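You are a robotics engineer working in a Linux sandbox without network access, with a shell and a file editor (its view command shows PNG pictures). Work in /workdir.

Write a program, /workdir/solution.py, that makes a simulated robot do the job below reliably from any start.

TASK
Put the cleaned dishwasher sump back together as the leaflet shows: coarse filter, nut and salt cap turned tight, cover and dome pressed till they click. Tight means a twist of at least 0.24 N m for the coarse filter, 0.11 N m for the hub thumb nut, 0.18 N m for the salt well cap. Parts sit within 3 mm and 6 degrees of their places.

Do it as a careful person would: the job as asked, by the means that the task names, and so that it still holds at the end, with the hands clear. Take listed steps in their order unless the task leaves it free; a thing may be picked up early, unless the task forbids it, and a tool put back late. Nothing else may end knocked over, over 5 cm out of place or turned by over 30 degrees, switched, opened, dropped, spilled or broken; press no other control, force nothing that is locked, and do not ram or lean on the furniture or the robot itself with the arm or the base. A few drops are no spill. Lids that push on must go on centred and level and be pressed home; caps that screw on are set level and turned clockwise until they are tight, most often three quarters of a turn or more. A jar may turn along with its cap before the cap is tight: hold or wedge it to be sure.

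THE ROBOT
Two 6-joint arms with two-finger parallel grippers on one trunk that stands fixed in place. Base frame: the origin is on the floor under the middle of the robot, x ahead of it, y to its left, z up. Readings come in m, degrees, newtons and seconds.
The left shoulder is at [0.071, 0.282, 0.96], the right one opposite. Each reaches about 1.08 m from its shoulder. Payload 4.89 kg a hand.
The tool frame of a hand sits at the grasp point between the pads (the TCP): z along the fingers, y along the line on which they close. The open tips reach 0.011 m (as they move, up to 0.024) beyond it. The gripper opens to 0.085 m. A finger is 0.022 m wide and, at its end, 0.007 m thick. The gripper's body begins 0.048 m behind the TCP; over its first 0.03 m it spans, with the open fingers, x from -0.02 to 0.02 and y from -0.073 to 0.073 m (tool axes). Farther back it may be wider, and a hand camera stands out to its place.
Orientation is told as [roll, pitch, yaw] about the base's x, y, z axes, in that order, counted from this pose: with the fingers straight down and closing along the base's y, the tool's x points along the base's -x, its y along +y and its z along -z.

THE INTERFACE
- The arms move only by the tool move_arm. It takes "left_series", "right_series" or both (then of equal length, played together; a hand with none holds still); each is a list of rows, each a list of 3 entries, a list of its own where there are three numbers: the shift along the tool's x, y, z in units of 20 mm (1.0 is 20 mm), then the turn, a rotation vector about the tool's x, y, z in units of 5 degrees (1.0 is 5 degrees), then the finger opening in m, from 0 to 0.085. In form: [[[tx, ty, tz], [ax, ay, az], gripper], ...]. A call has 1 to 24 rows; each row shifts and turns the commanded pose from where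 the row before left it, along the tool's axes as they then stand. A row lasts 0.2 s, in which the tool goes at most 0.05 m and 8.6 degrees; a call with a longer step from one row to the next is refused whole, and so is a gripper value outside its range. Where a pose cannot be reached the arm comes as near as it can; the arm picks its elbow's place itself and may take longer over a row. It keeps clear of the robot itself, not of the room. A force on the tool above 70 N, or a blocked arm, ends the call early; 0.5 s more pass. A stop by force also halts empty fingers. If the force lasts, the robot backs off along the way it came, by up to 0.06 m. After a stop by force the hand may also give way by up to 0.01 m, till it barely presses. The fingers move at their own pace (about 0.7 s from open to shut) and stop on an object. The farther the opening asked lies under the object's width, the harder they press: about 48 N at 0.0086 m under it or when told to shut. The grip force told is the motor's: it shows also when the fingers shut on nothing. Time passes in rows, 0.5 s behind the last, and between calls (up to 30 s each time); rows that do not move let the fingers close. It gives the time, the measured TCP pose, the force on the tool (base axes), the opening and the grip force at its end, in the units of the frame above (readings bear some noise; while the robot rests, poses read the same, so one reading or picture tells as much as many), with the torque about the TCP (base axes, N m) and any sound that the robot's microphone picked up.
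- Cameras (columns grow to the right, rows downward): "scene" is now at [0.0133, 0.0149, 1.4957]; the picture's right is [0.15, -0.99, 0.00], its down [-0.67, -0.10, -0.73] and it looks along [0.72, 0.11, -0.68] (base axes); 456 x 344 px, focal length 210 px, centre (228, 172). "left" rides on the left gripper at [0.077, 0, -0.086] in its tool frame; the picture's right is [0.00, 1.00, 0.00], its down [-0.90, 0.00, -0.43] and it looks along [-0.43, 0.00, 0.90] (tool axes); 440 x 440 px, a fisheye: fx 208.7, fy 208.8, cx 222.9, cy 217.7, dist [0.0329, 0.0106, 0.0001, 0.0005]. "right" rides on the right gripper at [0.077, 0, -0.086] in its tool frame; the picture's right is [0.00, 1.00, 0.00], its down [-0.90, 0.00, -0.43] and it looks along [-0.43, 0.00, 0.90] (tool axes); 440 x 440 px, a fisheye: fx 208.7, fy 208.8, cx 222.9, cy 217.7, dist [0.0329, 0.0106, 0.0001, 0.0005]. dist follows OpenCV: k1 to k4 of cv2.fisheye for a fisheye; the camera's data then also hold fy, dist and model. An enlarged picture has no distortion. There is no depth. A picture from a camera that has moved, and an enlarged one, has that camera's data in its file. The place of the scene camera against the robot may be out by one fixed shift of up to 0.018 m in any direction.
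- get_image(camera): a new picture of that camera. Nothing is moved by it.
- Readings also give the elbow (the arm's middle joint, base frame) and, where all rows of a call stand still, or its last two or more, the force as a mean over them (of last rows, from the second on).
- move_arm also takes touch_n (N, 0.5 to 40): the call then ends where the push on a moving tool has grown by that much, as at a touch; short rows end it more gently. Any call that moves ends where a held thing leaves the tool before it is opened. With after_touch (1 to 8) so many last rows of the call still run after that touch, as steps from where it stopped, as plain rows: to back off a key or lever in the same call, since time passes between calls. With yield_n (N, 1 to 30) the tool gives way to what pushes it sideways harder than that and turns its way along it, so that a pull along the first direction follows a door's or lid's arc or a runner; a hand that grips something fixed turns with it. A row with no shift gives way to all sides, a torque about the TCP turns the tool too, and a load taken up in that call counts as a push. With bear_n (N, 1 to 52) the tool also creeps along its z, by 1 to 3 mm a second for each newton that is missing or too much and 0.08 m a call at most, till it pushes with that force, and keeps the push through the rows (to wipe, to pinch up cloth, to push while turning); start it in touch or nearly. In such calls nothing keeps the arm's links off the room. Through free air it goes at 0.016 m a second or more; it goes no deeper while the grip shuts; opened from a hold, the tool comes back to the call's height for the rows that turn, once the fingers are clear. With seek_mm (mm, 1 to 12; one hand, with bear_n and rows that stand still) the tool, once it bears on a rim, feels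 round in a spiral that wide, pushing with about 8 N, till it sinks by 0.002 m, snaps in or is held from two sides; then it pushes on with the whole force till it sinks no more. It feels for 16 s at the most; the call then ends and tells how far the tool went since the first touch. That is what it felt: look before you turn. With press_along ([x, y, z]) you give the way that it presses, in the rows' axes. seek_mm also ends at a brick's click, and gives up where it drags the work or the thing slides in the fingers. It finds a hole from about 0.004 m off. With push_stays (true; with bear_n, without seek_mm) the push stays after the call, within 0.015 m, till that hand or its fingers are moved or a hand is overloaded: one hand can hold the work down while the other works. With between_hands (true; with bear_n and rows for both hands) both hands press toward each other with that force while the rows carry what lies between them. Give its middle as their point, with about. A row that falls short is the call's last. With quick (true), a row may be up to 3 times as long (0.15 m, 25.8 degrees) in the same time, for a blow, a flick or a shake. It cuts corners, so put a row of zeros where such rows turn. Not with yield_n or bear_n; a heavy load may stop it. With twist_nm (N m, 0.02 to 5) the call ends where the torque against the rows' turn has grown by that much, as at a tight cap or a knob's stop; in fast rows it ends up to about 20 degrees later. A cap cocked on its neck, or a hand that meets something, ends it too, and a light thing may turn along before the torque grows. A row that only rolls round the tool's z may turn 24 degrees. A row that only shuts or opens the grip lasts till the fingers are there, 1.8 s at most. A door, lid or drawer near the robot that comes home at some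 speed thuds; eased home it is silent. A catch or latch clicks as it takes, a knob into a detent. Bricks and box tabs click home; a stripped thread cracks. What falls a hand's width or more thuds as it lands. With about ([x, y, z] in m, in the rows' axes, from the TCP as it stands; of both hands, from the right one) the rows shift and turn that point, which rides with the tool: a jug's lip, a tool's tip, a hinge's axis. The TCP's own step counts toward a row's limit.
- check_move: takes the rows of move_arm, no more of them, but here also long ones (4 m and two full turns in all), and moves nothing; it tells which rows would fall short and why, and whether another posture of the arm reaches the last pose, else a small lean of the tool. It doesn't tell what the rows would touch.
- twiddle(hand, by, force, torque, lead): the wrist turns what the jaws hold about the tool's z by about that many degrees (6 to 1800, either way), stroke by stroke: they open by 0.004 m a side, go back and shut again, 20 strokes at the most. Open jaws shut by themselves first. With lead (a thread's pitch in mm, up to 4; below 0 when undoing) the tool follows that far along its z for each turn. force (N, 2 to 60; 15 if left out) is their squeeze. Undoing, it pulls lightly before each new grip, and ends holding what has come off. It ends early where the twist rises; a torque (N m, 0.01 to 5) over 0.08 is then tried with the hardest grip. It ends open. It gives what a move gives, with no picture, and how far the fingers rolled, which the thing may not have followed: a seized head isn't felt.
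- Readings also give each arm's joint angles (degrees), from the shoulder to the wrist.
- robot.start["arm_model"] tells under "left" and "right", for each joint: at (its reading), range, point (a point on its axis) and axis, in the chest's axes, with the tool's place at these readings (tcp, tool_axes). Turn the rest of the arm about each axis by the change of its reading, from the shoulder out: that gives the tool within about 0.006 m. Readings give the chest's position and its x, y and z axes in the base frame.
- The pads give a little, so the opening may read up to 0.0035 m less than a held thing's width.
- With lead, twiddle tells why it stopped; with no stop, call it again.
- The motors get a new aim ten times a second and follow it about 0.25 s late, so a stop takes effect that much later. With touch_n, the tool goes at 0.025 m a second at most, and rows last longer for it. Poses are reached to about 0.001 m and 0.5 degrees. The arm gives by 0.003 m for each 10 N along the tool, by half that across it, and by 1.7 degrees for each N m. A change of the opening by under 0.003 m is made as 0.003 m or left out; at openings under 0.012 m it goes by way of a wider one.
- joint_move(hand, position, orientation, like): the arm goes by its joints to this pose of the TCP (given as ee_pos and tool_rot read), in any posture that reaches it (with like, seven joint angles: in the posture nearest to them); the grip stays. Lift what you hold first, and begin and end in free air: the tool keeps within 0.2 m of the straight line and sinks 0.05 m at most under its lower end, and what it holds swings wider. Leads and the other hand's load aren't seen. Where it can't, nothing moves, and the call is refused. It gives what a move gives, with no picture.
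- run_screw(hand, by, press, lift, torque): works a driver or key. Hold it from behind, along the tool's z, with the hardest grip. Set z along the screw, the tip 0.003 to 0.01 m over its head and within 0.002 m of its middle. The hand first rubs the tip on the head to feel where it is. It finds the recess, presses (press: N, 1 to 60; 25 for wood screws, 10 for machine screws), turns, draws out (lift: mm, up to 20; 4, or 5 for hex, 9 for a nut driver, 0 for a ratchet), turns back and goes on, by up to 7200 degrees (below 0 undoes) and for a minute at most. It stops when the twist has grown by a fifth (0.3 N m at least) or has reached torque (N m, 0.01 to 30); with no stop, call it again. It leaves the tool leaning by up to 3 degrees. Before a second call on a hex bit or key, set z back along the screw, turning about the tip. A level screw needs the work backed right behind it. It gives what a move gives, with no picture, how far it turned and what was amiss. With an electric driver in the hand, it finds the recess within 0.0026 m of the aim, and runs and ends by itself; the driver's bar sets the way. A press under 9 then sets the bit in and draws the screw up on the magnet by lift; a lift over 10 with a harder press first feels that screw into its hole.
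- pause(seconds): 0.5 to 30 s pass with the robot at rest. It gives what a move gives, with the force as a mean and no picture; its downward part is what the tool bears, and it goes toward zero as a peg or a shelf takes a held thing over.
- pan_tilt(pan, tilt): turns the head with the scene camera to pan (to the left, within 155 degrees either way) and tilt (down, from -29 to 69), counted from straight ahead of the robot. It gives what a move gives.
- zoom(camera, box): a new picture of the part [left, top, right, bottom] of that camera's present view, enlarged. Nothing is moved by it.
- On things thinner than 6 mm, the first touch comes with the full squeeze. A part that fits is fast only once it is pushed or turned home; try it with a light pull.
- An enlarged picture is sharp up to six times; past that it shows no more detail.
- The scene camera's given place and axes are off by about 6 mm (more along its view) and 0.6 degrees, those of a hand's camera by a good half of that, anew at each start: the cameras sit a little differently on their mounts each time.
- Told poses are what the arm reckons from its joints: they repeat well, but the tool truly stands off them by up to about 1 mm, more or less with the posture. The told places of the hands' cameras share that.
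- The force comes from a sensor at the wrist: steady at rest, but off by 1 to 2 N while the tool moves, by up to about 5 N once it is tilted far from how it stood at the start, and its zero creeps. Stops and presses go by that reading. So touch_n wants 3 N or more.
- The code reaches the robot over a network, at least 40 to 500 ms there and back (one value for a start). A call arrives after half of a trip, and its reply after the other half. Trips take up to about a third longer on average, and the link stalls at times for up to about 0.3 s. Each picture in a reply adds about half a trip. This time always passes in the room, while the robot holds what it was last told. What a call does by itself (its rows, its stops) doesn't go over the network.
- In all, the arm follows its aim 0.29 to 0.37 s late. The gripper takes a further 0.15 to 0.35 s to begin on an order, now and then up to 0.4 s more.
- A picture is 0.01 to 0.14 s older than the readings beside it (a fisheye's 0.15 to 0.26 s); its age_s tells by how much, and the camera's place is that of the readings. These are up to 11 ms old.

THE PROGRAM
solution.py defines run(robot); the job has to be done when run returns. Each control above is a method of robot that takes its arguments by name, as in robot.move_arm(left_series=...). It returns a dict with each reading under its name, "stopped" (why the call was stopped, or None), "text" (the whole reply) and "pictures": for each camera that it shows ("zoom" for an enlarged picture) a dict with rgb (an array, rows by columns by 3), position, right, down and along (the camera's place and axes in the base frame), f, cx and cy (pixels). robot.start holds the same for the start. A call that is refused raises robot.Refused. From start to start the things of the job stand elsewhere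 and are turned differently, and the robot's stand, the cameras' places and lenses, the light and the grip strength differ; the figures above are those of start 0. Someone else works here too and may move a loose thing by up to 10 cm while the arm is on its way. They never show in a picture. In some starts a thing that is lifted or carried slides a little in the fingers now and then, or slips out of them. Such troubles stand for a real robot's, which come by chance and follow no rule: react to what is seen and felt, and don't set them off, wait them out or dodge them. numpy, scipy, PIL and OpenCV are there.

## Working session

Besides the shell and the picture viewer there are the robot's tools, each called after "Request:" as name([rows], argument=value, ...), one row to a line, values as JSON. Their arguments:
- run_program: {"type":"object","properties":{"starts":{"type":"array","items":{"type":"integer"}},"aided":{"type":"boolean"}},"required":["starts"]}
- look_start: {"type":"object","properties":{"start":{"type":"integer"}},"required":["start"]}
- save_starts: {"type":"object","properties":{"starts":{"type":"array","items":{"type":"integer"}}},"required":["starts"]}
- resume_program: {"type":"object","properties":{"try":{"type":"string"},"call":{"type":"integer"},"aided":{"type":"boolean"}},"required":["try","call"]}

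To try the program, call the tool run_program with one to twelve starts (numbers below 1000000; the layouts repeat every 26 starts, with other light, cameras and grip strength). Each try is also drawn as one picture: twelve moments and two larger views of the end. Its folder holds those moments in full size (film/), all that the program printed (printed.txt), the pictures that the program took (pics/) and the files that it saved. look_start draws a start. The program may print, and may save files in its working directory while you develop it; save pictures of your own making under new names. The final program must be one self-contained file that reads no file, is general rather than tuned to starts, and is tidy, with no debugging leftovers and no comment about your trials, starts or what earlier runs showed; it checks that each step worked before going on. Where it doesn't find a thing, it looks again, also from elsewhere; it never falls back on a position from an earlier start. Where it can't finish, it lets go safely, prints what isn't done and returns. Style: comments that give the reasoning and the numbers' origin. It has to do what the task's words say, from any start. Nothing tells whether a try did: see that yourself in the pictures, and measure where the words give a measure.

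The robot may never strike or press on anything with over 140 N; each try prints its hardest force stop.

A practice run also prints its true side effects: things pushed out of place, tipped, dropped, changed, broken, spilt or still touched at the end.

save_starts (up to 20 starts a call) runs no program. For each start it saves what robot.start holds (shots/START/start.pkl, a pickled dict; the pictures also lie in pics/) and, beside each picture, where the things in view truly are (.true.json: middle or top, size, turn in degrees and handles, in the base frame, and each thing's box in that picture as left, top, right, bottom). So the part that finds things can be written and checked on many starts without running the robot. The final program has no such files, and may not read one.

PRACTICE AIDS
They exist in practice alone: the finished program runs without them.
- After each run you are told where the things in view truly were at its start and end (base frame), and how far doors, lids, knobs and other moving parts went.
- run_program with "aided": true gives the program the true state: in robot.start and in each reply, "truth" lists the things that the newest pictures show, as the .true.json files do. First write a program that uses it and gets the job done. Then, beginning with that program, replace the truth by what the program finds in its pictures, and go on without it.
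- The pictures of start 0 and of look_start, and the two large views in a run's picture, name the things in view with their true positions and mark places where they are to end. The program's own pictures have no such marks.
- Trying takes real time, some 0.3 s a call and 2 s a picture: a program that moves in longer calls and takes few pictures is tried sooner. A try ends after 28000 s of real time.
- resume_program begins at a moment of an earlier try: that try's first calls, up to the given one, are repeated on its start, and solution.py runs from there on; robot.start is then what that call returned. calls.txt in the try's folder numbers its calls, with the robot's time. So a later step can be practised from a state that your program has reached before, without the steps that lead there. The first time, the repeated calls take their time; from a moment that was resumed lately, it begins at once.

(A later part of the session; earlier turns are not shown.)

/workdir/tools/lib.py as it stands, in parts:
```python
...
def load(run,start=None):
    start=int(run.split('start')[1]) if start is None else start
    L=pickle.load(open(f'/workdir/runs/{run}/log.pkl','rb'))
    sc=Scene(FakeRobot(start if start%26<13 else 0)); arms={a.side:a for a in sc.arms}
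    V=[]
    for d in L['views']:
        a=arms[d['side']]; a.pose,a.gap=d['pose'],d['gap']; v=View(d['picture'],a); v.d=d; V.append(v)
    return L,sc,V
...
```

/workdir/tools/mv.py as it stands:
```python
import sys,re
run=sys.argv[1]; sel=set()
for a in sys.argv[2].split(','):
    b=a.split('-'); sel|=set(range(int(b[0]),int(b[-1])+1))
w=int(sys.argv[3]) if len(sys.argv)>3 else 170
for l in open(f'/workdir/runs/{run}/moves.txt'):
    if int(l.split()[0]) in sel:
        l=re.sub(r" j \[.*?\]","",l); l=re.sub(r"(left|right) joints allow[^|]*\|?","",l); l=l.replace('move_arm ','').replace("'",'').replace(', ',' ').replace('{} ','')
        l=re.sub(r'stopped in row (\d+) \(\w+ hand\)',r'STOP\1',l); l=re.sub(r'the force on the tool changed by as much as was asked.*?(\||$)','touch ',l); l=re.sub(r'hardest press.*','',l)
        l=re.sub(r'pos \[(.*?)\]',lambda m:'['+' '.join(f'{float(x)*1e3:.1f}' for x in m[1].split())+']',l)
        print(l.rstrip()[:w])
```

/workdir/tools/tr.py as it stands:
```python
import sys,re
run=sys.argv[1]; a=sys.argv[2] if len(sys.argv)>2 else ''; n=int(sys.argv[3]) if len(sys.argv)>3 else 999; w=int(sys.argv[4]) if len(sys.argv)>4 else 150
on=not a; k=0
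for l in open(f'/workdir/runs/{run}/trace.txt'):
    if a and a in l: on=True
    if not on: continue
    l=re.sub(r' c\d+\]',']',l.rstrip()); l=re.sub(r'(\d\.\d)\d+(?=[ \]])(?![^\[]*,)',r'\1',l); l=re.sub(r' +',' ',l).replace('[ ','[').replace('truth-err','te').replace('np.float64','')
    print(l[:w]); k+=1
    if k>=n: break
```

```bash
cd /workdir; python tools/tr.py 025_start9 "=====" 70 170; echo; python tools/tr.py 025_start5 "=====" 60 170
```

```text
[53 124s v24] ===== check valve
[57 159s v26] inspect check valve True [906.3 339.0 749.8] yaw 4.2 tilt 0.0 te [0.3 0.0 1.4] ttilt 0 [0.77, 0.76, 0.77, 0.7]
[57 159s v26] carry left 1.5 pitch 0 w11 c1.4 tipz 14.5 seat
[61 171s v27] TROUBLE the check valve is no longer where it was
[66 179s v29] inspect check valve False [906.3 339.0 749.8] yaw 4.2 tilt 0.0 te [-41.6 -53.9 1.4] ttilt 0 [0.01, 0.01, 0.01, 0.02, 0.02, 0.02, 0.02, 0.02, 0.02, 0.04, 0.0
[74 196s v33] inspect check valve True [948.1 393.1 749.8] yaw 4.9 tilt 0.0 te [0.1 0.1 1.4] ttilt 0 [0.77, 0.77, 0.76, 0.7]
[74 196s v33] carry left 1.5 pitch 0 w11 c1.4 tipz 14.5 seat
[84 218s v34] picked, corrected by [-0.0 -0.2 0.0] gap 0.0 19.2 [0.7]
[86 220s v35] pan True [885.5 129.8 749.9 ] yaw -89.8 tilt 0.0 [0.26, 0.3, 0.62, 0.39, 0.3]
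[88 222s v36] in hand [1.8 0.3 -8.6] [0.7 -41.0 1.6] te [-8.6 0.5 9.8] ttilt 2 [0.44, 0.67, 0.73, 0.7]
[88 222s v36] TROUBLE the check valve has slid too far in the fingers
[91 226s v37] in hand [1.9 0.6 -8.5] [0.7 -41.1 1.7] te [-9.0 0.0 10.4] ttilt 3 [0.77, 0.78, 0.72, 0.7]
[91 226s v37] TROUBLE the check valve has slid too far in the fingers
[99 245s v39] inspect check valve True [949.1 392.7 749.7] yaw -5.4 tilt 0.0 te [0.1 0.7 1.3] ttilt 0 [0.6, 0.41, 0.74, 0.7]
[99 245s v39] carry left 1.5 pitch 0 w11 c1.4 tipz 14.5 seat
[112 271s v40] picked, corrected by [0.0 -0.1 0.0] gap 0.0 18.6 [0.7]
[114 273s v41] pan True [885.6 130.0 749.9 ] yaw -89.8 tilt 0.0 [0.27, 0.27, 0.63, 0.36, 0.3]
[116 275s v42] in hand [-0.5 0.1 -0.3] [0. 0.0 -0. ] te [-0.8 0.4 1.8] ttilt 1 [0.72, 0.72, 0.73, 0.6]
[122 286s v42] lowered, short 0.7 F [-0.3 0.3 1.2]
[129 297s v44] inspect check valve True [839.1 215.2 775.9 ] yaw 0.2 tilt 0.0 te [0.1 0.2 1.5 ] ttilt 0 beside 0.8 above -0.0 deg 0.0 [0.8, 0.8, 0.74, 0.8]
[129 297s v44] ===== pump cover
[133 306s v46] inspect pump cover True [718.3 503.1 749.9] yaw 7.6 tilt 0.0 te [0.3 0.1 0.6] ttilt 0 [0.76, 0.76, 0.76, 0.7]
[133 306s v46] carry left 1.7 pitch 16 w39 c1.4 tipz 7.4 seat
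[147 332s v47] picked, corrected by [0.1 -0.0 0.0] gap 0.0 17.8 [0.7]
[149 335s v48] pan True [885.6 131.0 749.9 ] yaw -90.0 tilt 0.0 [0.44, 0.4, 0.55, 0.38, 0.3]
[151 336s v49] in hand [0.7 0.0 0.3] [0. -0.1 -0. ] te [-0.0 0.4 0.7] ttilt 0 [0.77, 0.78, 0.7, 0.7]
[156 345s v49] lowered, short 2.2 F [-0.7 -0.3 0.8]
[163 356s v51] inspect pump cover True [838.3 215.4 787.2] yaw -44.8 tilt 0.2 te [0.3 0.5 1.0] ttilt 0 beside 0.7 above 1.9 deg 0.2 [0.82, 0.8]
[165 361s v52] pan True [885.3 129.9 749.9 ] yaw -89.8 tilt 0.0 [0.27, 0.44, 0.59, 0.32, 0.3]
[170 369s v52] lowered, short 1.1 F [-0.5 0.6 2.1]
[173 375s v52] pressed [[], ['heard: snap']]
[177 381s v54] inspect pump cover True [838.3 214.8 786.2] yaw -89.8 tilt 0.2 te [0.2 -0.1 1. ] ttilt 0 beside 0.3 above 0.8 deg 0.2 [0.81, 0.8]
[177 381s v54] ===== sump sieve
[181 389s v56] inspect sump sieve True [874.5 498.0 749.1] yaw 39.9 tilt 0.2 te [0.4 0.0 0.2] ttilt 0 [0.81, 0.81, 0.81, 0.8]
[181 389s v56] carry left 1.2 pitch 0 w11 c0.9 tipz 14.0 seat
[195 412s v57] picked, corrected by [0.3 -0.1 0.0] gap 0.0 24.5 [0.7]
[197 418s v58] pan True [885.1 129.7 749.9 ] yaw -90.0 tilt 0.0 [0.27, 0.28, 0.65, 0.52, 0.4]
[199 419s v59] in hand [0.1 0.2 -0.4] [-0.1 -0.0 -0.0] te [-0.1 0.0 0.0] ttilt 0 [0.67, 0.71, 0.69, 0.4]
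[202 425s v59] lowered, short -0.2 F [-0.1 0. 1.2]
[209 436s v61] inspect sump sieve True [838.5 180.1 803.1] yaw -90.0 tilt 0.2 te [0.6 0.1 0.2] ttilt 0 beside 0.6 above -0.8 deg 0.2 [0.79, 0.7]
[209 436s v61] ===== fine filter
[213 444s v63] inspect fine filter True [793.3 367.0 749.5] yaw -16.0 tilt 0.3 te [0.2 0. 0.6] ttilt 0 [0.71, 0.71, 0.71, 0.46, 0.43, 0.47, 0.36, 0.31, 0.57, 0.39, 0.38, 
[213 444s v63] carry left 1.4 pitch 0 w51 c1.4 tipz 59.5 seat
[225 467s v64] picked, corrected by [0.1 -0.0 -0.0] gap 0.0 18.2 [0.7]
[227 470s v65] pan False [885.1 129.7 749.9 ] yaw -90.0 tilt 0.0 [0.29, 0.2, 0.25, 0.21, 0.1]
[229 473s v66] pan True [885.5 130.7 749.9 ] yaw -90.1 tilt 0.0 [0.54, 0.48, 0.63, 0.5, 0.4]
[231 475s v67] pan False [885.5 130.7 749.9 ] yaw -90.1 tilt 0.0 [0.27, 0.26, 0.24, 0.11, 0.1]
[233 477s v68] in hand [0.0 0.1 -0.7 ] [0.2 -0.2 0. ] te [-0.1 0.0 0.8] ttilt 0 [0.7, 0.7, 0.69, 0.3]
[237 488s v68] lowered, short 0.3 F [0. 0.6 1.8]
[244 499s v70] inspect fine filter True [838.3 148.7 757.8] yaw -30.7 tilt 0.0 te [-0.6 0.7 1.0] ttilt 0 beside 0.2 above -0.0 deg 0.0 [0.66, 0.65, 0.52, 0.44, 0.38, 0.41
[244 499s v70] ===== coarse filter
[248 509s v72] inspect coarse filter True [729.6 398.8 769.8] yaw 130.8 tilt 83.3 te [-0.2 0.6 0.9] ttilt 83 [0.74, 0.69, 0.74, 0.74, 0.74, 0.74, 0.38, 0.36, 0.33, 0.37, 
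[248 509s v72] carry left 3.5 pitch 83 w52 c3.3 tipz 54.4 [753.7 429.9 769.8] yaw 180.0 tilt 83.0
[260 538s v73] TROUBLE the coarse filter is not in the fingers
[261 540s v73] TROUBLE no free way for the left arm
[261 540s v73] TROUBLE no free way for the left arm
[261 540s v73] TROUBLE no free way for the left arm
[261 540s v73] TROUBLE the left camera gets no free view
[261 540s v73] TROUBLE no free way for the left arm
[261 540s v73] TROUBLE no free way for the left arm
[261 540s v73] TROUBLE no free way for the left arm
[261 540s v73] TROUBLE the right camera gets no free view
[261 540s v73] TROUBLE no free way for the left arm
[261 540s v73] TROUBLE no free way for the left arm
[261 540s v73] TROUBLE no free way for the left arm
[261 540s v73] Traceback (most recent call last):
 File "solution.py", line 2037, in run
 try: job.install(p)
 ~~~~~~~~~~~^^^
 File "solution.py", line 1994, in g

[57 151s v25] ===== check valve
[61 187s v27] inspect check valve True [668.7 343.8 748.7] yaw -174.5 tilt 0.0 te [-0.2 0.8 0.3] ttilt 0 [0.73, 0.75, 0.75, 0.74, 0.74, 0.74, 0.52, 0.74, 0.75, 0.74, 0.73
[61 187s v27] carry left 2.6 pitch 16 w11 c2.1 tipz 16.8 seat
[73 216s v28] picked, corrected by [0.6 -0.3 0.0] gap 0.0 21.6 [0.7]
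[75 219s v29] pan True [882.0 97.1 748.5] yaw -90.0 tilt 0.0 [0.24, 0.28, 0.67, 0.34, 0.3]
[77 221s v30] in hand [0.3 0.0 0.1] [-0.0 0.2 0.0] te [0.3 0.1 -0.6] ttilt 1 [0.73, 0.73, 0.67, 0.7]
[83 234s v30] lowered, short -0.1 F [-0.9 0. 0.5]
[90 247s v32] inspect check valve True [836.3 183. 774.8] yaw 3.7 tilt 0.0 te [0.3 1. 0.4] ttilt 0 beside 1.4 above 0.3 deg 0.0 [0.8, 0.79, 0.72, 0.7]
[90 247s v32] ===== pump cover
[94 256s v34] inspect pump cover True [747.5 378.6 748.7] yaw -16.4 tilt 0.0 te [0.5 0.6 -0.4] ttilt 0 [0.21, 0.2, 0.2, 0.19, 0.73, 0.72, 0.6, 0.72, 0.41, 0.47, 0.72, 0.3
[94 256s v34] carry left 1.6 pitch 16 w39 c1.4 tipz 7.4 seat
[106 284s v35] picked, corrected by [0.2 -0.3 0.1] gap 0.0 16.6 [0.6]
[108 288s v36] pan True [881.4 96.9 748.5] yaw -90.6 tilt 0.0 [0.23, 0.44, 0.49, 0.32, 0.3]
[110 289s v37] in hand [1.2 -0.2 0.1] [-0.0 -0.0 0.0] te [0.1 -0.0 0.2] ttilt 0 [0.73, 0.76, 0.7, 0.6]
[116 301s v37] lowered, short 2.1 F [-0.2 -0.8 2.3]
[123 313s v39] inspect pump cover True [834.9 182.4 786.7] yaw -44.8 tilt 0.2 te [-0.0 0.4 0.4] ttilt 0 beside 0.3 above 2.7 deg 0.2 [0.8, 0.8]
[125 319s v40] pan True [882.1 96.5 748.5] yaw -90.3 tilt 0.0 [0.23, 0.22, 0.48, 0.2, 0.3]
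[130 329s v40] lowered, short 1.3 F [-0.3 -0.5 1.3]
[133 336s v40] pressed [[], ['heard: snap']]
[137 344s v42] inspect pump cover True [835.2 182.2 784.9] yaw 56.8 tilt 0.1 te [0.2 0.2 -0.3 ] ttilt 0 beside 0.3 above 0.9 deg 0.1 [0.74, 0.73, 0.75, 0.45, 0.19, 0.13, 
[137 344s v42] ===== sump sieve
[141 354s v44] inspect sump sieve True [899.7 457.4 748.1] yaw 21.5 tilt 0.1 te [0.7 0.4 -0.7] ttilt 0 [0.77, 0.77, 0.77, 0.7]
[141 354s v44] carry left 1.2 pitch 0 w11 c0.9 tipz 14.0 seat
[155 381s v45] picked, corrected by [0.0 0.0 0.0] gap 0.0 22.4 [0.7]
[157 386s v46] pan True [882.0 96.9 748.5] yaw -90.1 tilt 0.0 [0.3, 0.32, 0.55, 0.26, 0.2]
[159 388s v47] in hand [0.3 0.0 -0.2] [-0.3 -0.6 -0.2] te [0.3 0.0 -0.1] ttilt 1 [0.54, 0.53, 0.53, 0.4]
[163 395s v47] lowered, short 5.7 F [0.7 -1. 0.7]
[165 396s v48] pan False [882.0 96.9 748.5] yaw -90.1 tilt 0.0 [0.2, 0.18, 0.43, 0.34, 0.3]
[167 400s v49] pan True [882.2 97.9 748.5] yaw -90.1 tilt 0.0 [0.33, 0.3, 0.46, 0.31, 0.3]
[168 402s v49] TROUBLE the left arm did not get through (stopped in row 5 (left hand): the held thing left the tool; the commanded pose is now the measured one)
[173 411s v51] inspect sump sieve False [837.9 147.3 834.3] yaw -89.9 tilt 1.3 te [-27.1 30.5 25.4] ttilt 0 beside 2.6 above 31.8 deg 1.3 [0.28, 0.41, 0.35, 0.39, 0.38, 0
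[193 474s v61] inspect sump sieve False [936.8 35.1 804.6] yaw 89.3 tilt 1.6 te [72.0 -81.6 -4.2] ttilt 0 beside 151.9 above 2.1 deg 179.4 [0.3, 0.22, 0.22, 0.23, 0.23, 0
[197 511s v63] inspect sump sieve False [1160.5 -3.4 744.2] yaw -94.0 tilt 15.0 te [294.7 -117.4 -65.0] ttilt 0 [0.21, 0.21, 0.25, 0.17, 0.16, 0.22, 0.21, 0.21, 0.21, 0.2
[213 563s v71] inspect sump sieve True [860.8 53.9 807.1] yaw 86.5 tilt 1.4 te [-4.0 -63.3 -1.7] ttilt 0 beside 97.9 above 4.7 deg 176.5 [0.32, 0.3, 0.23, 0.24, 0.34, 0.5
[213 563s v71] carry left 5.3 pitch 24 w31 c4.0 tipz 22.0 seat
[217 574s v72] TROUBLE the sump sieve is no longer where it was
[221 581s v74] inspect sump sieve False [860.8 53.9 807.1] yaw 86.5 tilt 1.4 te [-4.0 -63.3 -1.7] ttilt 0 beside 97.9 above 4.7 deg 176.5 [0.33, 0.32, 0.33, 0.33, 0.32, 0
[229 603s v78] inspect sump sieve False [830.0 31.9 805.1] yaw -89.9 tilt 1.5 te [-35.0 -84.7 -3.7] ttilt 0 beside 116.0 above 2.6 deg 1.5 [0.38, 0.28, 0.37, 0.28, 0.3, 0
[233 619s v80] inspect sump sieve False [829.8 32. 804.4] yaw -90.1 tilt 3.7 te [-35.8 -85.0 -4.5] ttilt 0 beside 116.3 above 1.9 deg 3.7 [0.27, 0.27, 0.36, 0.29, 0.37, 0
[237 631s v82] inspect sump sieve True [839.2 143.7 797.9 ] yaw 89.9 tilt 0.8 te [-25.5 26.7 -11. ] ttilt 0 beside 6.1 above -4.6 deg 180.0 [0.23, 0.24, 0.28, 0.3, 0.23, 
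[237 631s v82] carry left 2.4 pitch 0 w31 c1.9 tipz 14.0 seat
[245 650s v83] TROUBLE the fingers do not get round the sump sieve
[250 658s v85] inspect sump sieve False [838.8 143.5 797.8] yaw 89.9 tilt 0.8 te [-25.9 26.5 -11.0] ttilt 0 beside 5.9 above -4.6 deg 180.0 [0.32, 0.44, 0.3, 0.28, 0.32, 
[258 677s v89] inspect sump sieve False [860.9 53.3 808.3] yaw 86.3 tilt 0.0 te [-4.0 -63.6 -0.5] ttilt 0 beside 98.2 above 5.9 deg 176.3 [0.3, 0.3, 0.25, 0.24, 0.36, 0.3
[274 732s v97] inspect sump sieve False [1161.8 3.4 737.8] yaw -88.0 tilt 2.1 te [296.7 -113.1 -71.0] ttilt 0 [0.27, 0.28, 0.28, 0.26, 0.24, 0.28, 0.27, 0.27, 0.26, 0.23,
[278 745s v99] inspect sump sieve False [859.3 -1.3 806.6] yaw 179.9 tilt 5.2 te [-5.6 -119.4 -2.2] ttilt 0 beside 152.5 above 4.1 deg 90.1 [0.21, 0.28, 0.21, 0.3, 0.27, 
[282 782s v101] inspect sump sieve False [1155.9 0.9 742.6 ] yaw -91.5 tilt 7.5 te [291.7 -114.6 -66.4] ttilt 0 [0.24, 0.23, 0.22, 0.19, 0.24, 0.22, 0.2, 0.18, 0.23, 0.23
[286 794s v103] inspect sump sieve False [860.5 52.3 820.1] yaw 86.1 tilt 12.1 te [-4.1 -62.1 11. ] ttilt 0 beside 96.7 above 17.4 deg 176.2 [0.35, 0.33, 0.35, 0.35, 0.33
[302 846s v111] inspect sump sieve False [860.9 53.3 808.3] yaw 86.4 tilt 0.1 te [-4.0 -63.6 -0.5] ttilt 0 beside 98.2 above 5.9 deg 176.5 [0.32, 0.3, 0.3, 0.21, 0.21, 0.
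[306 858s v113] inspect sump sieve False [1164.0 16.6 741.3 ] yaw -79.6 tilt 6.7 te [298.8 -101.7 -67.6] ttilt 0 [0.22, 0.16, 0.15, 0.25, 0.23, 0.22, 0.24, 0.22, 0.26, 0.
[310 895s v115] inspect sump sieve False [861.1 53.3 808.4] yaw 86.6 tilt 0.5 te [-3.9 -63.5 -0.4] ttilt 0 beside 98.1 above 6.0 deg 176.6 [0.28, 0.29, 0.28, 0.34, 0.23, 
[314 906s v117] inspect sump sieve False [1155.3 15.7 736.0] yaw -77.3 tilt 15.0 te [292.5 -103.4 -73.2] ttilt 0 [0.25, 0.25, 0.29, 0.28, 0.2, 0.18, 0.23, 0.22, 0.26, 0.2
[330 961s v125] inspect sump sieve False [1165.7 293.4 739.3] yaw 2.1 tilt 4.3 te [301.1 177.2 -69.6 ] ttilt 0 [0.25, 0.24, 0.21, 0.23, 0.24, 0.25, 0.25, 0.26, 0.27, 0.31
[334 998s v127] inspect sump sieve False [1165.3 293.6 739.3 ] yaw 1.9 tilt 4.4 te [300.8 177.4 -69.6] ttilt 0 [0.17, 0.16, 0.21, 0.2, 0.17, 0.18, 0.18, 0.23, 0.22, 0.18,
[334 998s v127] TROUBLE the sump sieve is not to be found
[350 1046s v135] inspect sump sieve True [860.7 53.7 807.9] yaw 86.5 tilt 0.9 te [-4.0 -63.3 -0.9] ttilt 0 beside 97.9 above 5.4 deg 176.5 [0.31, 0.29, 0.29, 0.37, 0.36, 
[350 1046s v135] carry left 4.8 pitch 16 w31 c3.0 tipz 19.8 seat
[355 1062s v136] TROUBLE the sump sieve is no longer where it was
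[355 1062s v136] TROUBLE sump sieve: the sump sieve is no longer where it was
[355 1062s v136] ===== fine filter
```

```bash
cd /workdir; python tools/mv.py 025_start9 78-91,249-261 200; echo; python tools/mv.py 025_start5 146-170 200
```

```text
79 left 2 [947.9 393.1 808.4] rot [0.1 -0.2 5.0] F [-0.4 -0.2 0.4] M [0.04 -0.07 0.01] gap 0.0216 0.1
80 left 2 [948.0 393.1 808.6] rot [0.1 -0.2 5.0] F [-0.6 -0.2 0.2] M [0.04 -0.09 0.01] gap 0.0216 0.1
81 left 7 {touch_n: 4} [948.2 393.0 789.3] rot [0.1 0.3 5.0] F [-0.6 -0.1 0.3] M [0.01 -0.08 0.01] gap 0.0216 0.0
82 left 5 [948.2 393.0 789.4] rot [0.1 0.3 5.0] F [-0.5 0.0 0.2] M [0.0 -0.05 0.01] gap 0.0113 18.9
83 left 4 [948.0 393.2 798.9] rot [-0.4 -0.3 5.0] F [-0.6 0.1 -0.1] M [-0.01 -0.09 -0.01] gap 0.0113 18.9
84 left 8 [948.4 392.4 873.3] rot [0.1 0.3 5.0] F [-0.5 -0.2 -0.3] M [0.03 -0.06 -0.02] gap 0.0113 19.2
85 left 9 [837.1 215.9 872.3] rot [0.3 -0.1 -0.1] F [-0.3 0.4 -0.1] M [-0.04 -0.04 0.0] gap 0.0103 16.1
87 left 2 [837.1 215.9 872.3] rot [0.3 -0.1 -0.1] F [-0.6 0.2 -0.1] M [-0.01 -0.08 0.01] gap 0.0103 15.7
89 left 9 [949.0 392.1 872.9] rot [-0.3 0.2 4.8] F [-0.4 -0.2 0.0] M [0.03 -0.06 0.0] gap 0.0103 15.8
90 left 2 [949.0 392.0 872.9] rot [-0.3 0.2 4.8] F [-0.5 -0.3 0.0] M [0.04 -0.06 0.0] gap 0.0103 15.7
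249 left 8 [692.3 440.4 870.3] rot [13.2 0.0 -52.3] F [0.1 1.0 0.8] M [-0.17 0.04 0.0] gap 0.0616 0.0
250 left 12 {touch_n: 4} [693.0 440.4 811.8] rot [13.2 0.0 -52.3] F [-0.1 1.2 0.3] M [-0.18 0.0 0.0] gap 0.0616 0.1
251 left 2 [693.0 440.4 811.8] rot [13.2 0.0 -52.3] F [-0.1 1.3 0.5] M [-0.21 0.0 0.0] gap 0.0616 0.0
253 left 2 [692.9 440.2 806.0] rot [13.2 0.0 -52.3] F [0.0 1.2 1.0] M [-0.21 0.04 0.01] gap 0.0616 0.0
254 left 2 [692.8 440.3 807.1] rot [13.2 0.0 -52.3] F [0.2 1.2 0.7] M [-0.21 0.05 -0.01] gap 0.0616 0.1
255 left 2 [692.8 440.5 806.0] rot [13.2 0.0 -52.3] F [-0.1 1.2 0.5] M [-0.18 0.01 0.0] gap 0.0616 0.1
256 left 7 {touch_n: 4} [694.0 440.2 786.3] rot [12.9 -0.4 -52.8] F [0.1 1.2 0.8] M [-0.21 0.05 0.01] gap 0.0616 0.0
257 left 2 [692.8 440.0 786.7] rot [12.9 -0.4 -52.8] F [0.2 1.3 0.7] M [-0.2 0.06 -0.01] gap 0.0616 0.1
258 left 5 [692.8 440.0 786.8] rot [12.9 -0.4 -52.8] F [0.0 1.6 0.7] M [-0.24 0.04 -0.01] gap 0.052 18.5
259 left 4 [692.8 440.0 796.4] rot [13.6 -0.2 -52.3] F [0.0 1.1 -0.2] M [-0.17 0.01 -0.03] gap 0.052 17.8
260 left 8 [693.1 439.9 860.4] rot [13.4 0.0 -52.3] F [0.0 1.1 0.5] M [-0.17 0.02 -0.01] gap 0.0483 0.1 STOP7: the held thing left the tool; the commanded pose is now the measured one  STOP7: the held
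261 left 5 [693.1 439.9 860.2] rot [13.3 0.0 -52.3] F [0.2 1.1 0.2] M [-0.17 0.03 -0.01] gap 0.0584 0.0

146 left 2 [881.7 450.7 807.0] rot [0.1 -0.1 111.8] F [0.2 -0.3 1.1] M [0.07 0.02 0.03] gap 0.0208 0.1
147 left 2 [880.9 450.5 806.4] rot [0.1 -0.1 111.8] F [0.1 -0.6 0.7] M [0.11 0.02 0.03] gap 0.0208 0.0
148 left 2 [880.9 449.3 807.2] rot [0.1 -0.1 111.8] F [-0.3 -0.7 1.1] M [0.12 -0.03 0.02] gap 0.0208 0.0
149 left 7 {touch_n: 4} [881.8 450.7 786.6] rot [-0.2 0.5 111.3] F [-0.5 -0.3 1.1] M [0.06 -0.06 0.03] gap 0.0208 0.1
150 left 2 [880.9 450.5 786.4] rot [-0.2 0.5 111.3] F [0.0 -0.7 0.2] M [0.12 0.01 0.04] gap 0.0208 0.0
151 left 2 [881.4 449.7 787.1] rot [-0.1 0.5 111.3] F [-0.3 -0.2 0.2] M [0.02 -0.04 0.02] gap 0.0208 0.1
152 left 2 [881.0 450.3 786.9] rot [-0.2 0.5 111.3] F [0.5 -0.5 0.4] M [0.09 0.09 0.03] gap 0.0208 0.1
153 left 5 [881.0 450.3 786.9] rot [-0.2 0.5 111.3] F [0.0 -0.7 0.4] M [0.15 0.06 0.04] gap 0.0122 22.9
154 left 4 [881.1 450.3 796.1] rot [0.2 -0.2 111.4] F [0.6 -0.1 -0.2] M [0.02 0.1 0.02] gap 0.0122 23.1
155 left 7 [881.4 450.0 860.9] rot [0.1 -0.1 111.9] F [-0.3 -1.0 -0.8] M [0.16 -0.04 0.03] gap 0.0122 22.4
156 left 21 [834.8 167.1 867.0] rot [-0.1 -0.2 -0.3] F [-0.4 -0.7 -0.2] M [0.14 -0.02 0.04] gap 0.0122 23.1
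158 left 2 [834.8 167.1 867.0] rot [-0.1 -0.2 -0.3] F [-0.4 -0.6 -0.4] M [0.12 -0.02 0.04] gap 0.0122 23.3
160 left 2 [836.3 167.3 865.8] rot [-0.2 0.6 -0.3] F [0.5 -0.3 -0.3] M [0.06 0.08 0.03] gap 0.0122 23.1
161 left 2 [835.5 167.1 865.6] rot [-0.2 0.5 -0.3] F [0.3 -0.4 -0.5] M [0.09 0.06 0.04] gap 0.0122 22.7
162 left 3 {touch_n: 5.0} [835.8 167.4 851.8] rot [-0.7 0.5 -0.3] F [0.0 -0.4 0.2] M [0.09 0.01 0.05] gap 0.0122 23.6
163 left 8 {touch_n: 5.0} [835.8 167.7 846.3] rot [-0.6 0.6 -0.3] F [0.7 -1.0 0.7] M [0.17 0.13 0.04] gap 0.0122 22.9 STOP6: touch
164 left 3 [835.7 167.6 865.7] rot [-0.7 0.5 -0.3] F [0.2 -0.5 -0.4] M [0.07 0.05 0.02] gap 0.0122 23.7
166 left 9 [903.4 158.9 1026.5] rot [-16.8 -15.4 3.4] F [-0.6 -0.4 -1.3] M [0.06 -0.12 0.06] gap 0.0122 23.2
168 left 9 [838.3 168.2 872.1] rot [-1.4 -0.1 -0.2] F [0.3 -0.3 0.4] M [0.06 0.04 0.05] gap 0.0061 0.0 STOP5: the held thing left the tool; the commanded pose is now the measured one  STOP5: the held 
169 left 5 [838.3 168.0 871.7] rot [-1.3 -0.1 -0.2] F [0.5 -0.5 0.7] M [0.07 0.08 0.03] gap 0.016 0.1
170 left 9 [855.0 130.4 999.8] rot [7.3 -21.0 2.8] F [0.3 0.1 -1.2] M [0.04 -0.02 0.06] gap 0.016 0.1
```

```bash
cd /workdir; python tools/tr.py 025_start8 "===== coarse" 42 150; echo; python tools/tr.py 025_start8 "===== bearing" 75 150
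```

```text
[239 490s v64] ===== coarse filter
[243 500s v66] inspect coarse filter True [909.6 351.8 770.5] yaw -5.9 tilt 83.3 te [-0.0 0.6 1.5] ttilt 83 [0.7, 0.7, 0.7, 0.7, 0.7, 0.42, 0.43, 0.42
[243 500s v66] carry left 4.7 pitch 115 w52 c3.5 tipz 50.3 [693.6 374.1 769.3] yaw -135.0 tilt 83.0
[252 529s v67] picked, corrected by [0.0 0.3 0.6] gap 0.0 19.1 [0.6]
[256 537s v68] in hand [0.3 0.4 -0.4] [-0.0 0.1 -0.2] te [1.9 -0.3 1.1] ttilt 83 [0.71, 0.71, 0.72, 0.6]
[260 545s v68] lowered, short 0.9 F [1.1 0.3 1.3]
[267 559s v70] inspect coarse filter True [697.4 370.2 769.7] yaw -130.5 tilt 83.6 te [0.8 -0.0 -0.3] ttilt 83 [0.66, 0.36, 0.67, 0.68, 0.67, 0.45, 0.
[267 559s v70] carry left 4.0 pitch 32 w52 c2.4 tipz 54.1 seat
[282 589s v71] picked, corrected by [-0.7 -1.1 0.2] gap 0.0 18.3 [0.7]
[284 595s v72] pan True [837.0 28.2 749.4] yaw -90.4 tilt 0.0 [0.5, 0.45, 0.59, 0.54, 0.6]
[286 596s v73] in hand [0.3 0.3 -0.2] [0.3 0.0 -0.1] te [-0.8 0.5 1.2] ttilt 1 [0.75, 0.75, 0.75, 0.5]
[292 606s v73] lowered, short 34.0 F [-0.4 -0.7 2.6]
[294 607s v74] pan True [834.9 29.5 749.4] yaw -90.0 tilt 0.0 [0.69, 0.55, 0.6, 0.51, 0.5]
[296 609s v75] in hand [0.8 0.2 -0.6] [0.4 0.3 -0.2 ] te [-0.8 0.9 1.3] ttilt 0 [0.77, 0.77, 0.65, 0.5]
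[303 622s v75] lowered, short 4.4 F [-0.5 -0.9 1.7]
[310 634s v77] inspect coarse filter True [788.8 49.3 776.5] yaw -14.9 tilt 2.0 te [0.0 0.3 0.3] ttilt 0 beside 0.8 above 2.9 deg 2.0 [0.65, 0.56, 0.6
[310 634s v77] stroke left pitch 0 w52 c1.8 tipz 52.7 ((180.0), 225.0)
[312 639s v78] pan True [839.1 25.1 749.4] yaw -90.3 tilt 0.0 [0.24, 0.4, 0.3, 0.32, 0.4]
[323 660s v78] TROUBLE the coarse filter is not in the fingers
[328 668s v80] inspect coarse filter True [793. 49.0 775.7] yaw -16.3 tilt 1.5 te [-0.1 1.1 0.6 ] ttilt 0 beside 4.8 above 2.1 deg 1.5 [0.3, 0.3, 0.36
[328 668s v80] carry left 1.7 pitch 0 w52 c1.4 tipz 51.2 seat
[343 697s v81] TROUBLE the coarse filter is not in the fingers
[348 705s v83] inspect coarse filter True [751.4 86.0 842.7] yaw -38.9 tilt 85.1 te [-13.8 15.8 35.7] ttilt 0 beside 24.7 above 37.3 deg 85.1 [0.44, 0
[348 705s v83] carry right 5.4 pitch 52 w52 c3.7 tipz 57.7 seat
[354 723s v84] TROUBLE the coarse filter is no longer where it was
[354 723s v84] TROUBLE coarse filter: the coarse filter is no longer where it was
[354 723s v84] ===== feed pipe
[358 732s v86] inspect feed pipe True [965.0 -177.9 749.6] yaw -9.1 tilt 0.0 te [0.0 1.0 0.7] ttilt 0 [0.83, 0.82, 0.83, 0.8]
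[358 732s v86] carry right 4.0 pitch 42 w24 c3.0 tipz 65.2 seat
[371 757s v87] picked, corrected by [0.6 -0.1 0.0] gap 0.0 19.9 [0.8]
[373 760s v88] pan True [842.5 28.8 749.4] yaw -90.8 tilt 0.0 [0.55, 0.56, 0.54, 0.57, 0.5]
[375 761s v89] in hand [-0.3 -0.8 -0.4] [0.5 0.0 -0.4] te [0.8 1.7 1.1] ttilt 1 [0.82, 0.82, 0.64, 0.6]
[381 770s v89] lowered, short 18.7 F [2.1 0.3 1.2]
[383 771s v90] pan True [840.5 31.1 749.4] yaw -90.1 tilt 0.0 [0.6, 0.59, 0.58, 0.58, 0.5]
[385 772s v91] in hand [-0.5 -0.7 -0.1] [0.6 -0.1 -0.5] te [0.2 0.9 1.1] ttilt 0 [0.82, 0.82, 0.66, 0.6]
[390 781s v91] lowered, short 0.6 F [2.1 -0.3 1.3]
[397 794s v93] inspect feed pipe True [925.1 157.3 809.6] yaw 24.7 tilt 0.2 te [0.0 1.2 0.7] ttilt 0 beside 1.8 above 0.3 deg 0.2 [0.83, 0.76, 0.83, 0
[397 794s v93] ===== salt seal
[401 804s v95] inspect salt seal True [770.2 -209.1 749.9] yaw -3.5 tilt 0.1 te [0.2 0.8 0.9] ttilt 0 [0.83, 0.83, 0.83, 0.8]
[401 804s v95] carry right 3.0 pitch 0 w6 c2.5 tipz 4.5 seat
[411 824s v96] TROUBLE the salt seal is not in the fingers
[417 836s v98] inspect salt seal True [770.4 -207.3 749.9] yaw -3.2 tilt 0.0 te [0.4 1.6 0.9] ttilt 0 [0.81, 0.81, 0.81, 0.8]

[665 1316s v139] ===== bearing ring
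[669 1326s v141] inspect bearing ring True [744.0 -337.0 749.7] yaw -3.4 tilt 0.0 te [0.0 0.9 0.7] ttilt 0 [0.86, 0.84, 0.86, 0.8]
[669 1326s v141] carry right 3.4 pitch 16 w32 c2.8 tipz 5.3 seat
[681 1348s v142] TROUBLE the bearing ring is not in the fingers
[687 1362s v144] inspect bearing ring True [745.5 -336.5 749.7] yaw -3.4 tilt 0.0 te [0.5 1.4 0.8] ttilt 0 [0.85, 0.85, 0.86, 0.8]
[687 1362s v144] carry right 3.3 pitch 16 w32 c2.8 tipz 5.3 seat
[696 1383s v145] picked, corrected by [0.1 -0.0 -0.0] gap 0.0 19.5 [0.8]
[698 1386s v146] pan True [838.7 31.2 749.4] yaw -90.5 tilt 0.0 [0.5, 0.46, 0.56, 0.47, 0.5]
[700 1388s v147] in hand [-0.0 0.6 0.3] [-0.1 0.2 0.0] te [0.4 1.2 0.3] ttilt 1 [0.86, 0.86, 0.85, 0.6]
[706 1400s v147] lowered, short 0.2 F [2.3 -0.6 1.3]
[713 1412s v149] inspect bearing ring True [882.7 31.1 839.9] yaw 14.5 tilt 0.5 te [-0.2 1.1 0.9] ttilt 0 beside 1.1 above 0.4 deg 0.5 [0.86, 0.8]
[713 1412s v149] ===== spray arm
[717 1419s v151] inspect spray arm True [677.5 74.8 749.9] yaw 91.1 tilt 0.0 te [-0.4 0.8 0.4] ttilt 0 [0.77, 0.76, 0.77, 0.7]
[717 1419s v151] carry right 4.5 pitch 42 w40 c3.2 tipz 12.8 seat
[727 1441s v152] picked, corrected by [1.9 1.9 0.2] gap 0.0 19.3 [0.6]
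[729 1444s v153] pan True [842.8 29.8 749.4] yaw -90.0 tilt 0.0 [0.27, 0.34, 0.31, 0.49, 0.5]
[731 1446s v154] in hand [-0. -0.4 -0.0] [0.2 0.1 -0.4] te [1.0 2.8 1.1] ttilt 1 [0.61, 0.63, 0.66, 0.4]
[735 1452s v154] lowered, short 28.7 F [1.4 2.1 1. ]
[737 1453s v155] pan True [845.3 32.0 749.4] yaw -90.3 tilt 0.0 [0.25, 0.27, 0.32, 0.49, 0.3]
[739 1454s v156] in hand [-0.1 -0.6 -0.0] [0.3 0.0 -0.5] te [1.3 2.5 1.3 ] ttilt 0 [0.61, 0.61, 0.66, 0.4]
[745 1462s v156] lowered, short 30.4 F [2.4 0.7 0.9]
[747 1471s v156] lowered, short 1.1 F [1.7 0.7 0.5]
[754 1484s v158] inspect spray arm True [883.7 29.8 848.8] yaw -91.9 tilt 0.7 te [-0.1 0.8 1.3] ttilt 0 beside 6.9 above 1.2 deg 1.6 [0.7, 0.21, 0.7, 
[754 1484s v158] carry left 2.0 pitch 8 w40 c1.0 tipz 5.3 seat
[770 1514s v159] picked, corrected by [1.1 -1.0 -0.0] gap 0.0 19.7 [0.6]
[772 1516s v160] pan False [845.3 32.0 749.4] yaw -90.3 tilt 0.0 [0.11, 0.07, 0.11, 0.18, 0.1]
[774 1518s v161] pan True [844.7 30.7 749.4] yaw -89.9 tilt 0.0 [0.43, 0.46, 0.48, 0.42, 0.4]
[776 1520s v162] pan False [844.7 30.7 749.4] yaw -89.9 tilt 0.0 [0.09, 0.07, 0.12, 0.18, 0.2]
[778 1521s v163] in hand [0.8 1.1 0.6] [0.1 -0.3 -0.2] te [1.8 -0.2 1.5] ttilt 0 [0.39, 0.39, 0.43, 0.3]
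[784 1529s v163] lowered, short 30.5 F [0.1 -0.1 1.9]
[786 1530s v164] pan False [844.7 30.7 749.4] yaw -89.9 tilt 0.0 [0.18, 0.18, 0.2, 0.22, 0.2]
[788 1533s v165] pan False [844.7 30.7 749.4] yaw -89.9 tilt 0.0 [0.42, 0.41, 0.37, 0.3, 0.3]
[790 1537s v166] pan True [837.1 30.9 749.4] yaw -90.5 tilt 0.0 [0.51, 0.52, 0.55, 0.56, 0.5]
[792 1542s v167] pan False [837.1 30.9 749.4] yaw -90.5 tilt 0.0 [0.1, 0.07, 0.21, 0.23, 0.2]
[794 1544s v168] in hand [0.8 1.0 0.3] [0.0 -0.0 0.7] te [1.5 -0.4 1.9] ttilt 1 [0.46, 0.46, 0.47, 0.3]
[800 1552s v168] lowered, short 23.1 F [4.1 -2.1 0.6]
[802 1564s v168] lowered, short 0.6 F [0.6 -0.6 2.4]
[809 1575s v170] inspect spray arm False [882.1 30.7 847.6] yaw -90.5 tilt 0.0 te [0.1 0.7 0.1] ttilt 0 beside 0.0 above 0.0 deg 0.0 [0.37, 0.74, 0.61
[817 1591s v174] inspect spray arm False [759.1 120.2 811.3] yaw 87.1 tilt 4.8 te [-123.1 89.6 -36.2] ttilt 0 beside 152.0 above -36.3 deg 4.8 [0.33, 
[821 1602s v176] inspect spray arm False [759.1 119.0 812.3] yaw 88.0 tilt 2.8 te [-123.2 88.8 -35.1] ttilt 0 beside 151.6 above -35.3 deg 2.8 [0.41, 
[837 1642s v184] inspect spray arm True [882.3 27.2 852.2] yaw 102.8 tilt 3.2 te [0.2 -2.3 4.7] ttilt 0 beside 3.1 above 4.7 deg 13.3 [0.52, 0.3, 0.74
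[837 1642s v184] carry left 1.2 pitch 8 w40 c1.0 tipz 5.3 seat
[851 1664s v185] picked, corrected by [-0.1 3.2 -0.0] gap 0.0 20.0 [0.6]
[853 1667s v186] pan False [837.1 30.9 749.4] yaw -90.5 tilt 0.0 [0.16, 0.15, 0.25, 0.25, 0.2]
[855 1669s v187] pan True [836.3 31.5 749.4] yaw -90.6 tilt 0.0 [0.37, 0.37, 0.46, 0.39, 0.4]
[857 1671s v188] pan True [838.7 33.7 749.4] yaw -91.0 tilt 0.0 [0.18, 0.15, 0.29, 0.3, 0.3]
[859 1673s v189] in hand [-2.8 1.5 6.4 ] [-0.5 -0.2 -5.2] te [2.3 -1.7 -0.1] ttilt 3 [0.28, 0.38, 0.64, 0.4]
[865 1681s v189] lowered, short 28.5 F [0.3 0.1 1.6]
[867 1682s v190] pan False [838.7 33.7 749.4] yaw -91.0 tilt 0.0 [0.32, 0.37, 0.34, 0.33, 0.3]
[869 1684s v191] pan True [843.2 31.3 749.4] yaw -90.4 tilt 0.0 [0.41, 0.43, 0.4, 0.43, 0.4]
[871 1687s v192] pan True [841.1 31.5 749.4] yaw -90.6 tilt 0.0 [0.32, 0.3, 0.32, 0.23, 0.2]
[873 1688s v193] in hand [-2.6 1.6 5.8] [-0.8 -0.9 -6.0] te [2.5 -2.1 -0.3] ttilt 1 [0.7, 0.7, 0.69, 0.7]
[879 1696s v193] lowered, short 29.0 F [0.1 -0.2 2. ]
[881 1703s v193] lowered, short -0.7 F [0.4 -0.3 2.3]
[888 1714s v195] inspect spray arm True [884.0 29.9 848.4] yaw -88.8 tilt 0.4 te [1.0 -0.0 0.9] ttilt 0 beside 2.4 above 0.9 deg 1.8 [0.74, 0.74, 0.74
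[888 1714s v195] ===== hub thumb nut
[892 1724s v197] inspect hub thumb nut True [665.4 -202.8 749.2] yaw -61.9 tilt 0.0 te [0.4 -0.8 0.2] ttilt 0 [0.69, 0.69, 0.68, 0.69, 0.68, 0.69, 0.6
[892 1724s v197] carry left 1.0 pitch 8 w32 c1.0 tipz 7.3 seat
[897 1740s v198] TROUBLE the hub thumb nut is no longer where it was
[902 1750s v200] inspect hub thumb nut False [665.4 -202.8 749.2] yaw -61.9 tilt 0.0 te [-1.6 -77.8 0.2] ttilt 0 [0.02, 0.02, 0.01, 0.02, 0.02, 0.02, 
[910 1764s v204] inspect hub thumb nut True [666.9 -124.9 749.3 ] yaw 0.3 tilt 0.0 te [-0.0 0.0 0.3 ] ttilt 0 [0.78, 0.77, 0.78, 0.7]
[910 1764s v204] carry left 1.0 pitch 8 w32 c1.0 tipz 7.3 seat
[922 1789s v205] picked, corrected by [0.7 -0.0 0.1] gap 0.0 19.7 [0.7]
[924 1792s v206] pan True [843.5 28.8 749.4] yaw -90.4 tilt 0.0 [0.32, 0.41, 0.37, 0.4, 0.4]
[926 1793s v207] in hand [-0.1 0.8 -0.2] [0.1 -0.2 0.0] te [0.9 0.6 1.2] ttilt 0 [0.73, 0.76, 0.76, 0.7]
[932 1802s v207] lowered, short 13.5 F [0.1 -0.8 1.1]
[934 1803s v208] pan False [843.5 28.8 749.4] yaw -90.4 tilt 0.0 [0.37, 0.38, 0.33, 0.27, 0.2]
[936 1806s v209] pan True [840.7 31.6 749.4] yaw -90.5 tilt 0.0 [0.63, 0.42, 0.51, 0.41, 0.3]
[938 1808s v210] pan True [843.4 28.6 749.4] yaw -90.4 tilt 0.0 [0.31, 0.43, 0.35, 0.39, 0.4]
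[940 1809s v211] in hand [-0.2 0.8 -0.1] [0.1 0.3 0.0] te [0.9 0.1 0.7] ttilt 4 [0.69, 0.77, 0.76, 0.5]
[943 1814s v211] lowered, short 12.9 F [0.2 -0.3 0.9]
[945 1819s v211] lowered, short 4.6 F [-0.2 -0.4 2.3]
[952 1831s v213] inspect hub thumb nut True [882.9 28.9 863.9] yaw -12.3 tilt 1.1 te [-0.0 0.1 0.9] ttilt 0 beside 5.5 above 0.5 deg 1.1 [0.8, 0.2]
[952 1831s v213] carry left 1.0 pitch 8 w32 c1.0 tipz 7.3 seat
[963 1851s v214] picked, corrected by [0.5 0.3 0.0] gap 0.0 19.9 [0.7]
```

```bash
cd /workdir; python tools/tr.py 025_start8 "[952 " 40 170; python tools/mv.py 025_start8 941-948,958-968 220; python - <<'E'
import pickle
L=pickle.load(open('/workdir/runs/025_start8/log.pkl','rb'))
last=None
for i,d in enumerate(L['views']):
    t=d['truth'].get('hub thumb nut')
    if t and i>200 and t!=last: print(i,d['call'],d['tag'],t['centre'],t['yaw'],t['tilt'],t['foot_top_z']); last=t
E
```

```text
[952 1831s v213] inspect hub thumb nut True [882.9 28.9 863.9] yaw -12.3 tilt 1.1 te [-0.0 0.1 0.9] ttilt 0 beside 5.5 above 0.5 deg 1.1 [0.8, 0.2]
[952 1831s v213] carry left 1.0 pitch 8 w32 c1.0 tipz 7.3 seat
[963 1851s v214] picked, corrected by [0.5 0.3 0.0] gap 0.0 19.9 [0.7]
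[965 1853s v215] pan False [843.4 28.6 749.4] yaw -90.4 tilt 0.0 [0.12, 0.11, 0.09, 0.14, 0.1]
[966 1855s v215] TROUBLE the left arm did not get through (stopped in row 3 (left hand): the held thing left the tool; the commanded pose is now the measured one)
[966 1855s v215] Traceback (most recent call last):
 File "solution.py", line 2037, in run
 try: job.install(p)
 ~~~~~~~~~~~^^^
 File "solution.py", line 1994, in g
 try: r=f(self,*a,**k)
 ~^^^^^^^^^^^^^
 File "solution.py", line 1684, in install
 self.carry(part, plan_carry(self.scene, part, grasps))
 ~~~~~~~~~~^^^^^^^^^^^^^^^^^^^^^^^^^^^^^^^^^^^^^^^^^^^^
 File "solution.py", line 1994, in g
 try: r=f(self,*a,**k)
 ~^^^^^^^^^^^^^
 File "solution.py", line 1697, in carry
 self.put(arm, part, grasp, carry.end.best_tool(arm, carry.index), carry.end)
 ~~~~~~~~^^^^^^^^^^^^^^^^^^^^^^^^^^^^^^^^^^^^^^^^^^^^^^^^^^^^^^^^^^^^^^^^^^^^
 File "solution.py", line 1994, in g
 try: r=f(self,*a,**k)
 ~^^^^^^^^^^^^^
 File "solution.py", line 1772, in put
 self.check_pan(arm, part)
 ~~~~~~~~~~~~~~^^^^^^^^^^^
 File "solution.py", line 1994, in g
 try: r=f(self,*a,**k)
 ~^^^^^^^^^^^^^
 File "solution.py", line 1816, in check_pan
 scene.locate_pan(arm)
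 ~~~~~~~~~~~~~~~~^^^^^
 File "solution.py", line 1994, in g
 try: r=f(self,*a,**k)
 ~^^^^^^^^^^^^^
 File "solution.py", line 1338, in locate_pan
 views.append(arm.look(self.pan.centre(), half, distance, 20, unlike=views, ignore=self.solid_things()))
 ~~~~~~~~^^^^^^^^^^^^^^^^^^^^^^^^^^^^^^^^^^^^^^^^^^^^^^^^^^^^^^^^^^^^^^^^^^^^^^^^^^^^^^^^^
 File "solution.py", line 1114, in look
941 left 2 [887.0 28.3 924.9] rot [0.4 -8.4 -15.8] F [0.4 -0.4 1.2] M [0.11 0.12 0.01] gap 0.0317 19.3   stops so far: 2 the hardest at 70 N
942 left 3 {touch_n: 5.0} [886.6 27.3 911.7] rot [-0.1 -8.2 -15.7] F [0.1 -0.6 1.6] M [0.13 0.08 0.02] gap 0.0317 19.6   stops so far: 2 the hardest at 70 N
943 left 11 {touch_n: 5.0} [886.8 27.5 906.7] rot [-0.1 -8.2 -15.7] F [0.2 -0.3 0.9] M [0.07 0.1 0.01] gap 0.0317 20.2 STOP6: touch  STOP6: touch
944 left 3 {seek_mm: 4 bear_n: 8} [887.4 27.8 898.5] rot [0.0 -8.1 -15.7] F [0.2 -0.1 1.9] M [0.07 0.11 0.01] gap 0.0317 18.1 STOP3: it sank and bears again or is held from two sides; the commanded pose is now the measur
945 left 5 {touch_n: 5.0} [887.4 27.7 898.4] rot [0.0 -8.1 -15.7] F [-0.2 -0.4 2.3] M [0.1 0.05 0.02] gap 0.0317 18.1 STOP4: touch  STOP4: touch
946 left 5 [887.4 27.7 898.5] rot [0.1 -8.1 -15.7] F [-0.3 -0.3 1.3] M [0.07 0.04 0.01] gap 0.0418 0.1   stops so far: 2 the hardest at 70 N
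947 left 4 [887.3 27.6 908.2] rot [0.1 -8.1 -15.7] F [0.1 -0.4 0.7] M [0.09 0.08 -0.01] gap 0.0418 0.0   stops so far: 2 the hardest at 70 N
948 left 3 [887.4 27.6 924.7] rot [0.1 -8.1 -15.7] F [0.0 -0.3 0.6] M [0.08 0.05 0.01] gap 0.0418 0.0   stops so far: 2 the hardest at 70 N
958 left 2 [882.6 29.0 915.2] rot [-0.6 -8.7 -12.2] F [0.1 -0.2 1.4] M [0.06 0.1 0.01] gap 0.0418 0.1   stops so far: 2 the hardest at 70 N
959 left 2 [882.3 30.4 914.2] rot [-0.6 -8.7 -12.2] F [0.3 -0.2 1.5] M [0.08 0.11 0.02] gap 0.0418 0.1   stops so far: 2 the hardest at 70 N
960 left 7 {touch_n: 4} [882.3 30.3 894.7] rot [-1.1 -8.5 -12.1] F [0.0 -0.3 1.9] M [0.09 0.07 0.01] gap 0.0418 0.0   stops so far: 2 the hardest at 70 N
961 left 5 [882.2 30.2 894.8] rot [-1.1 -8.5 -12.1] F [-0.1 -0.3 1.8] M [0.09 0.07 0.01] gap 0.0317 19.5   stops so far: 2 the hardest at 70 N
962 left 4 [882.6 30.0 899.2] rot [-1.1 -8.4 -12.1] F [-1.3 -0.7 -11.9] M [0.18 0.09 0.02] gap 0.0313 19.3   stops so far: 2 the hardest at 70 N
963 left 3 [882.6 30.0 922.7] rot [-0.4 -8.3 -12.2] F [-1.2 -0.4 -21.6] M [0.2 0.12 -0.01] gap 0.0317 19.9   stops so far: 2 the hardest at 70 N
964 left 5 [888.0 28.2 926.3] rot [-0.2 -8.1 -15.7] F [0.1 -1.3 -19.4] M [0.13 -0.05 -0.01] gap 0.0317 19.0   stops so far: 2 the hardest at 70 N
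966 left 7 [879.3 25.3 1021.6] rot [-0.9 -11.8 -19.8] F [0.1 -0.4 1.1] M [0.11 0.12 0.0] gap 0.0259 0.0 STOP3: the held thing left the tool; the commanded pose is now the measured one  stops so far: 2 the hardest at 70 N
201 906 install:hub thumb nut [0.667, -0.125, 0.758] 145.0 0 [0.749, 0.767]
205 924 check_pan:hub thumb nut [0.885, 0.032, 0.903] 159.0 0 [0.894, 0.912]
207 934 check_pan:hub thumb nut [0.888, 0.027, 0.902] 159.0 3 [0.892, 0.912]
208 936 locate_pan:hub thumb nut [0.891, 0.046, 1.011] 160.0 7 [1.0, 1.022]
209 938 check_pan:hub thumb nut [0.885, 0.03, 0.903] 159.0 4 [0.892, 0.913]
210 940 look_in_hand:hub thumb nut [0.885, 0.03, 0.903] 159.0 4 [0.893, 0.913]
211 950 inspect:hub thumb nut [0.883, 0.029, 0.872] 156.0 0 [0.863, 0.881]
214 965 check_pan:hub thumb nut [0.889, 0.028, 0.899] 152.0 9 [0.887, 0.911]
```

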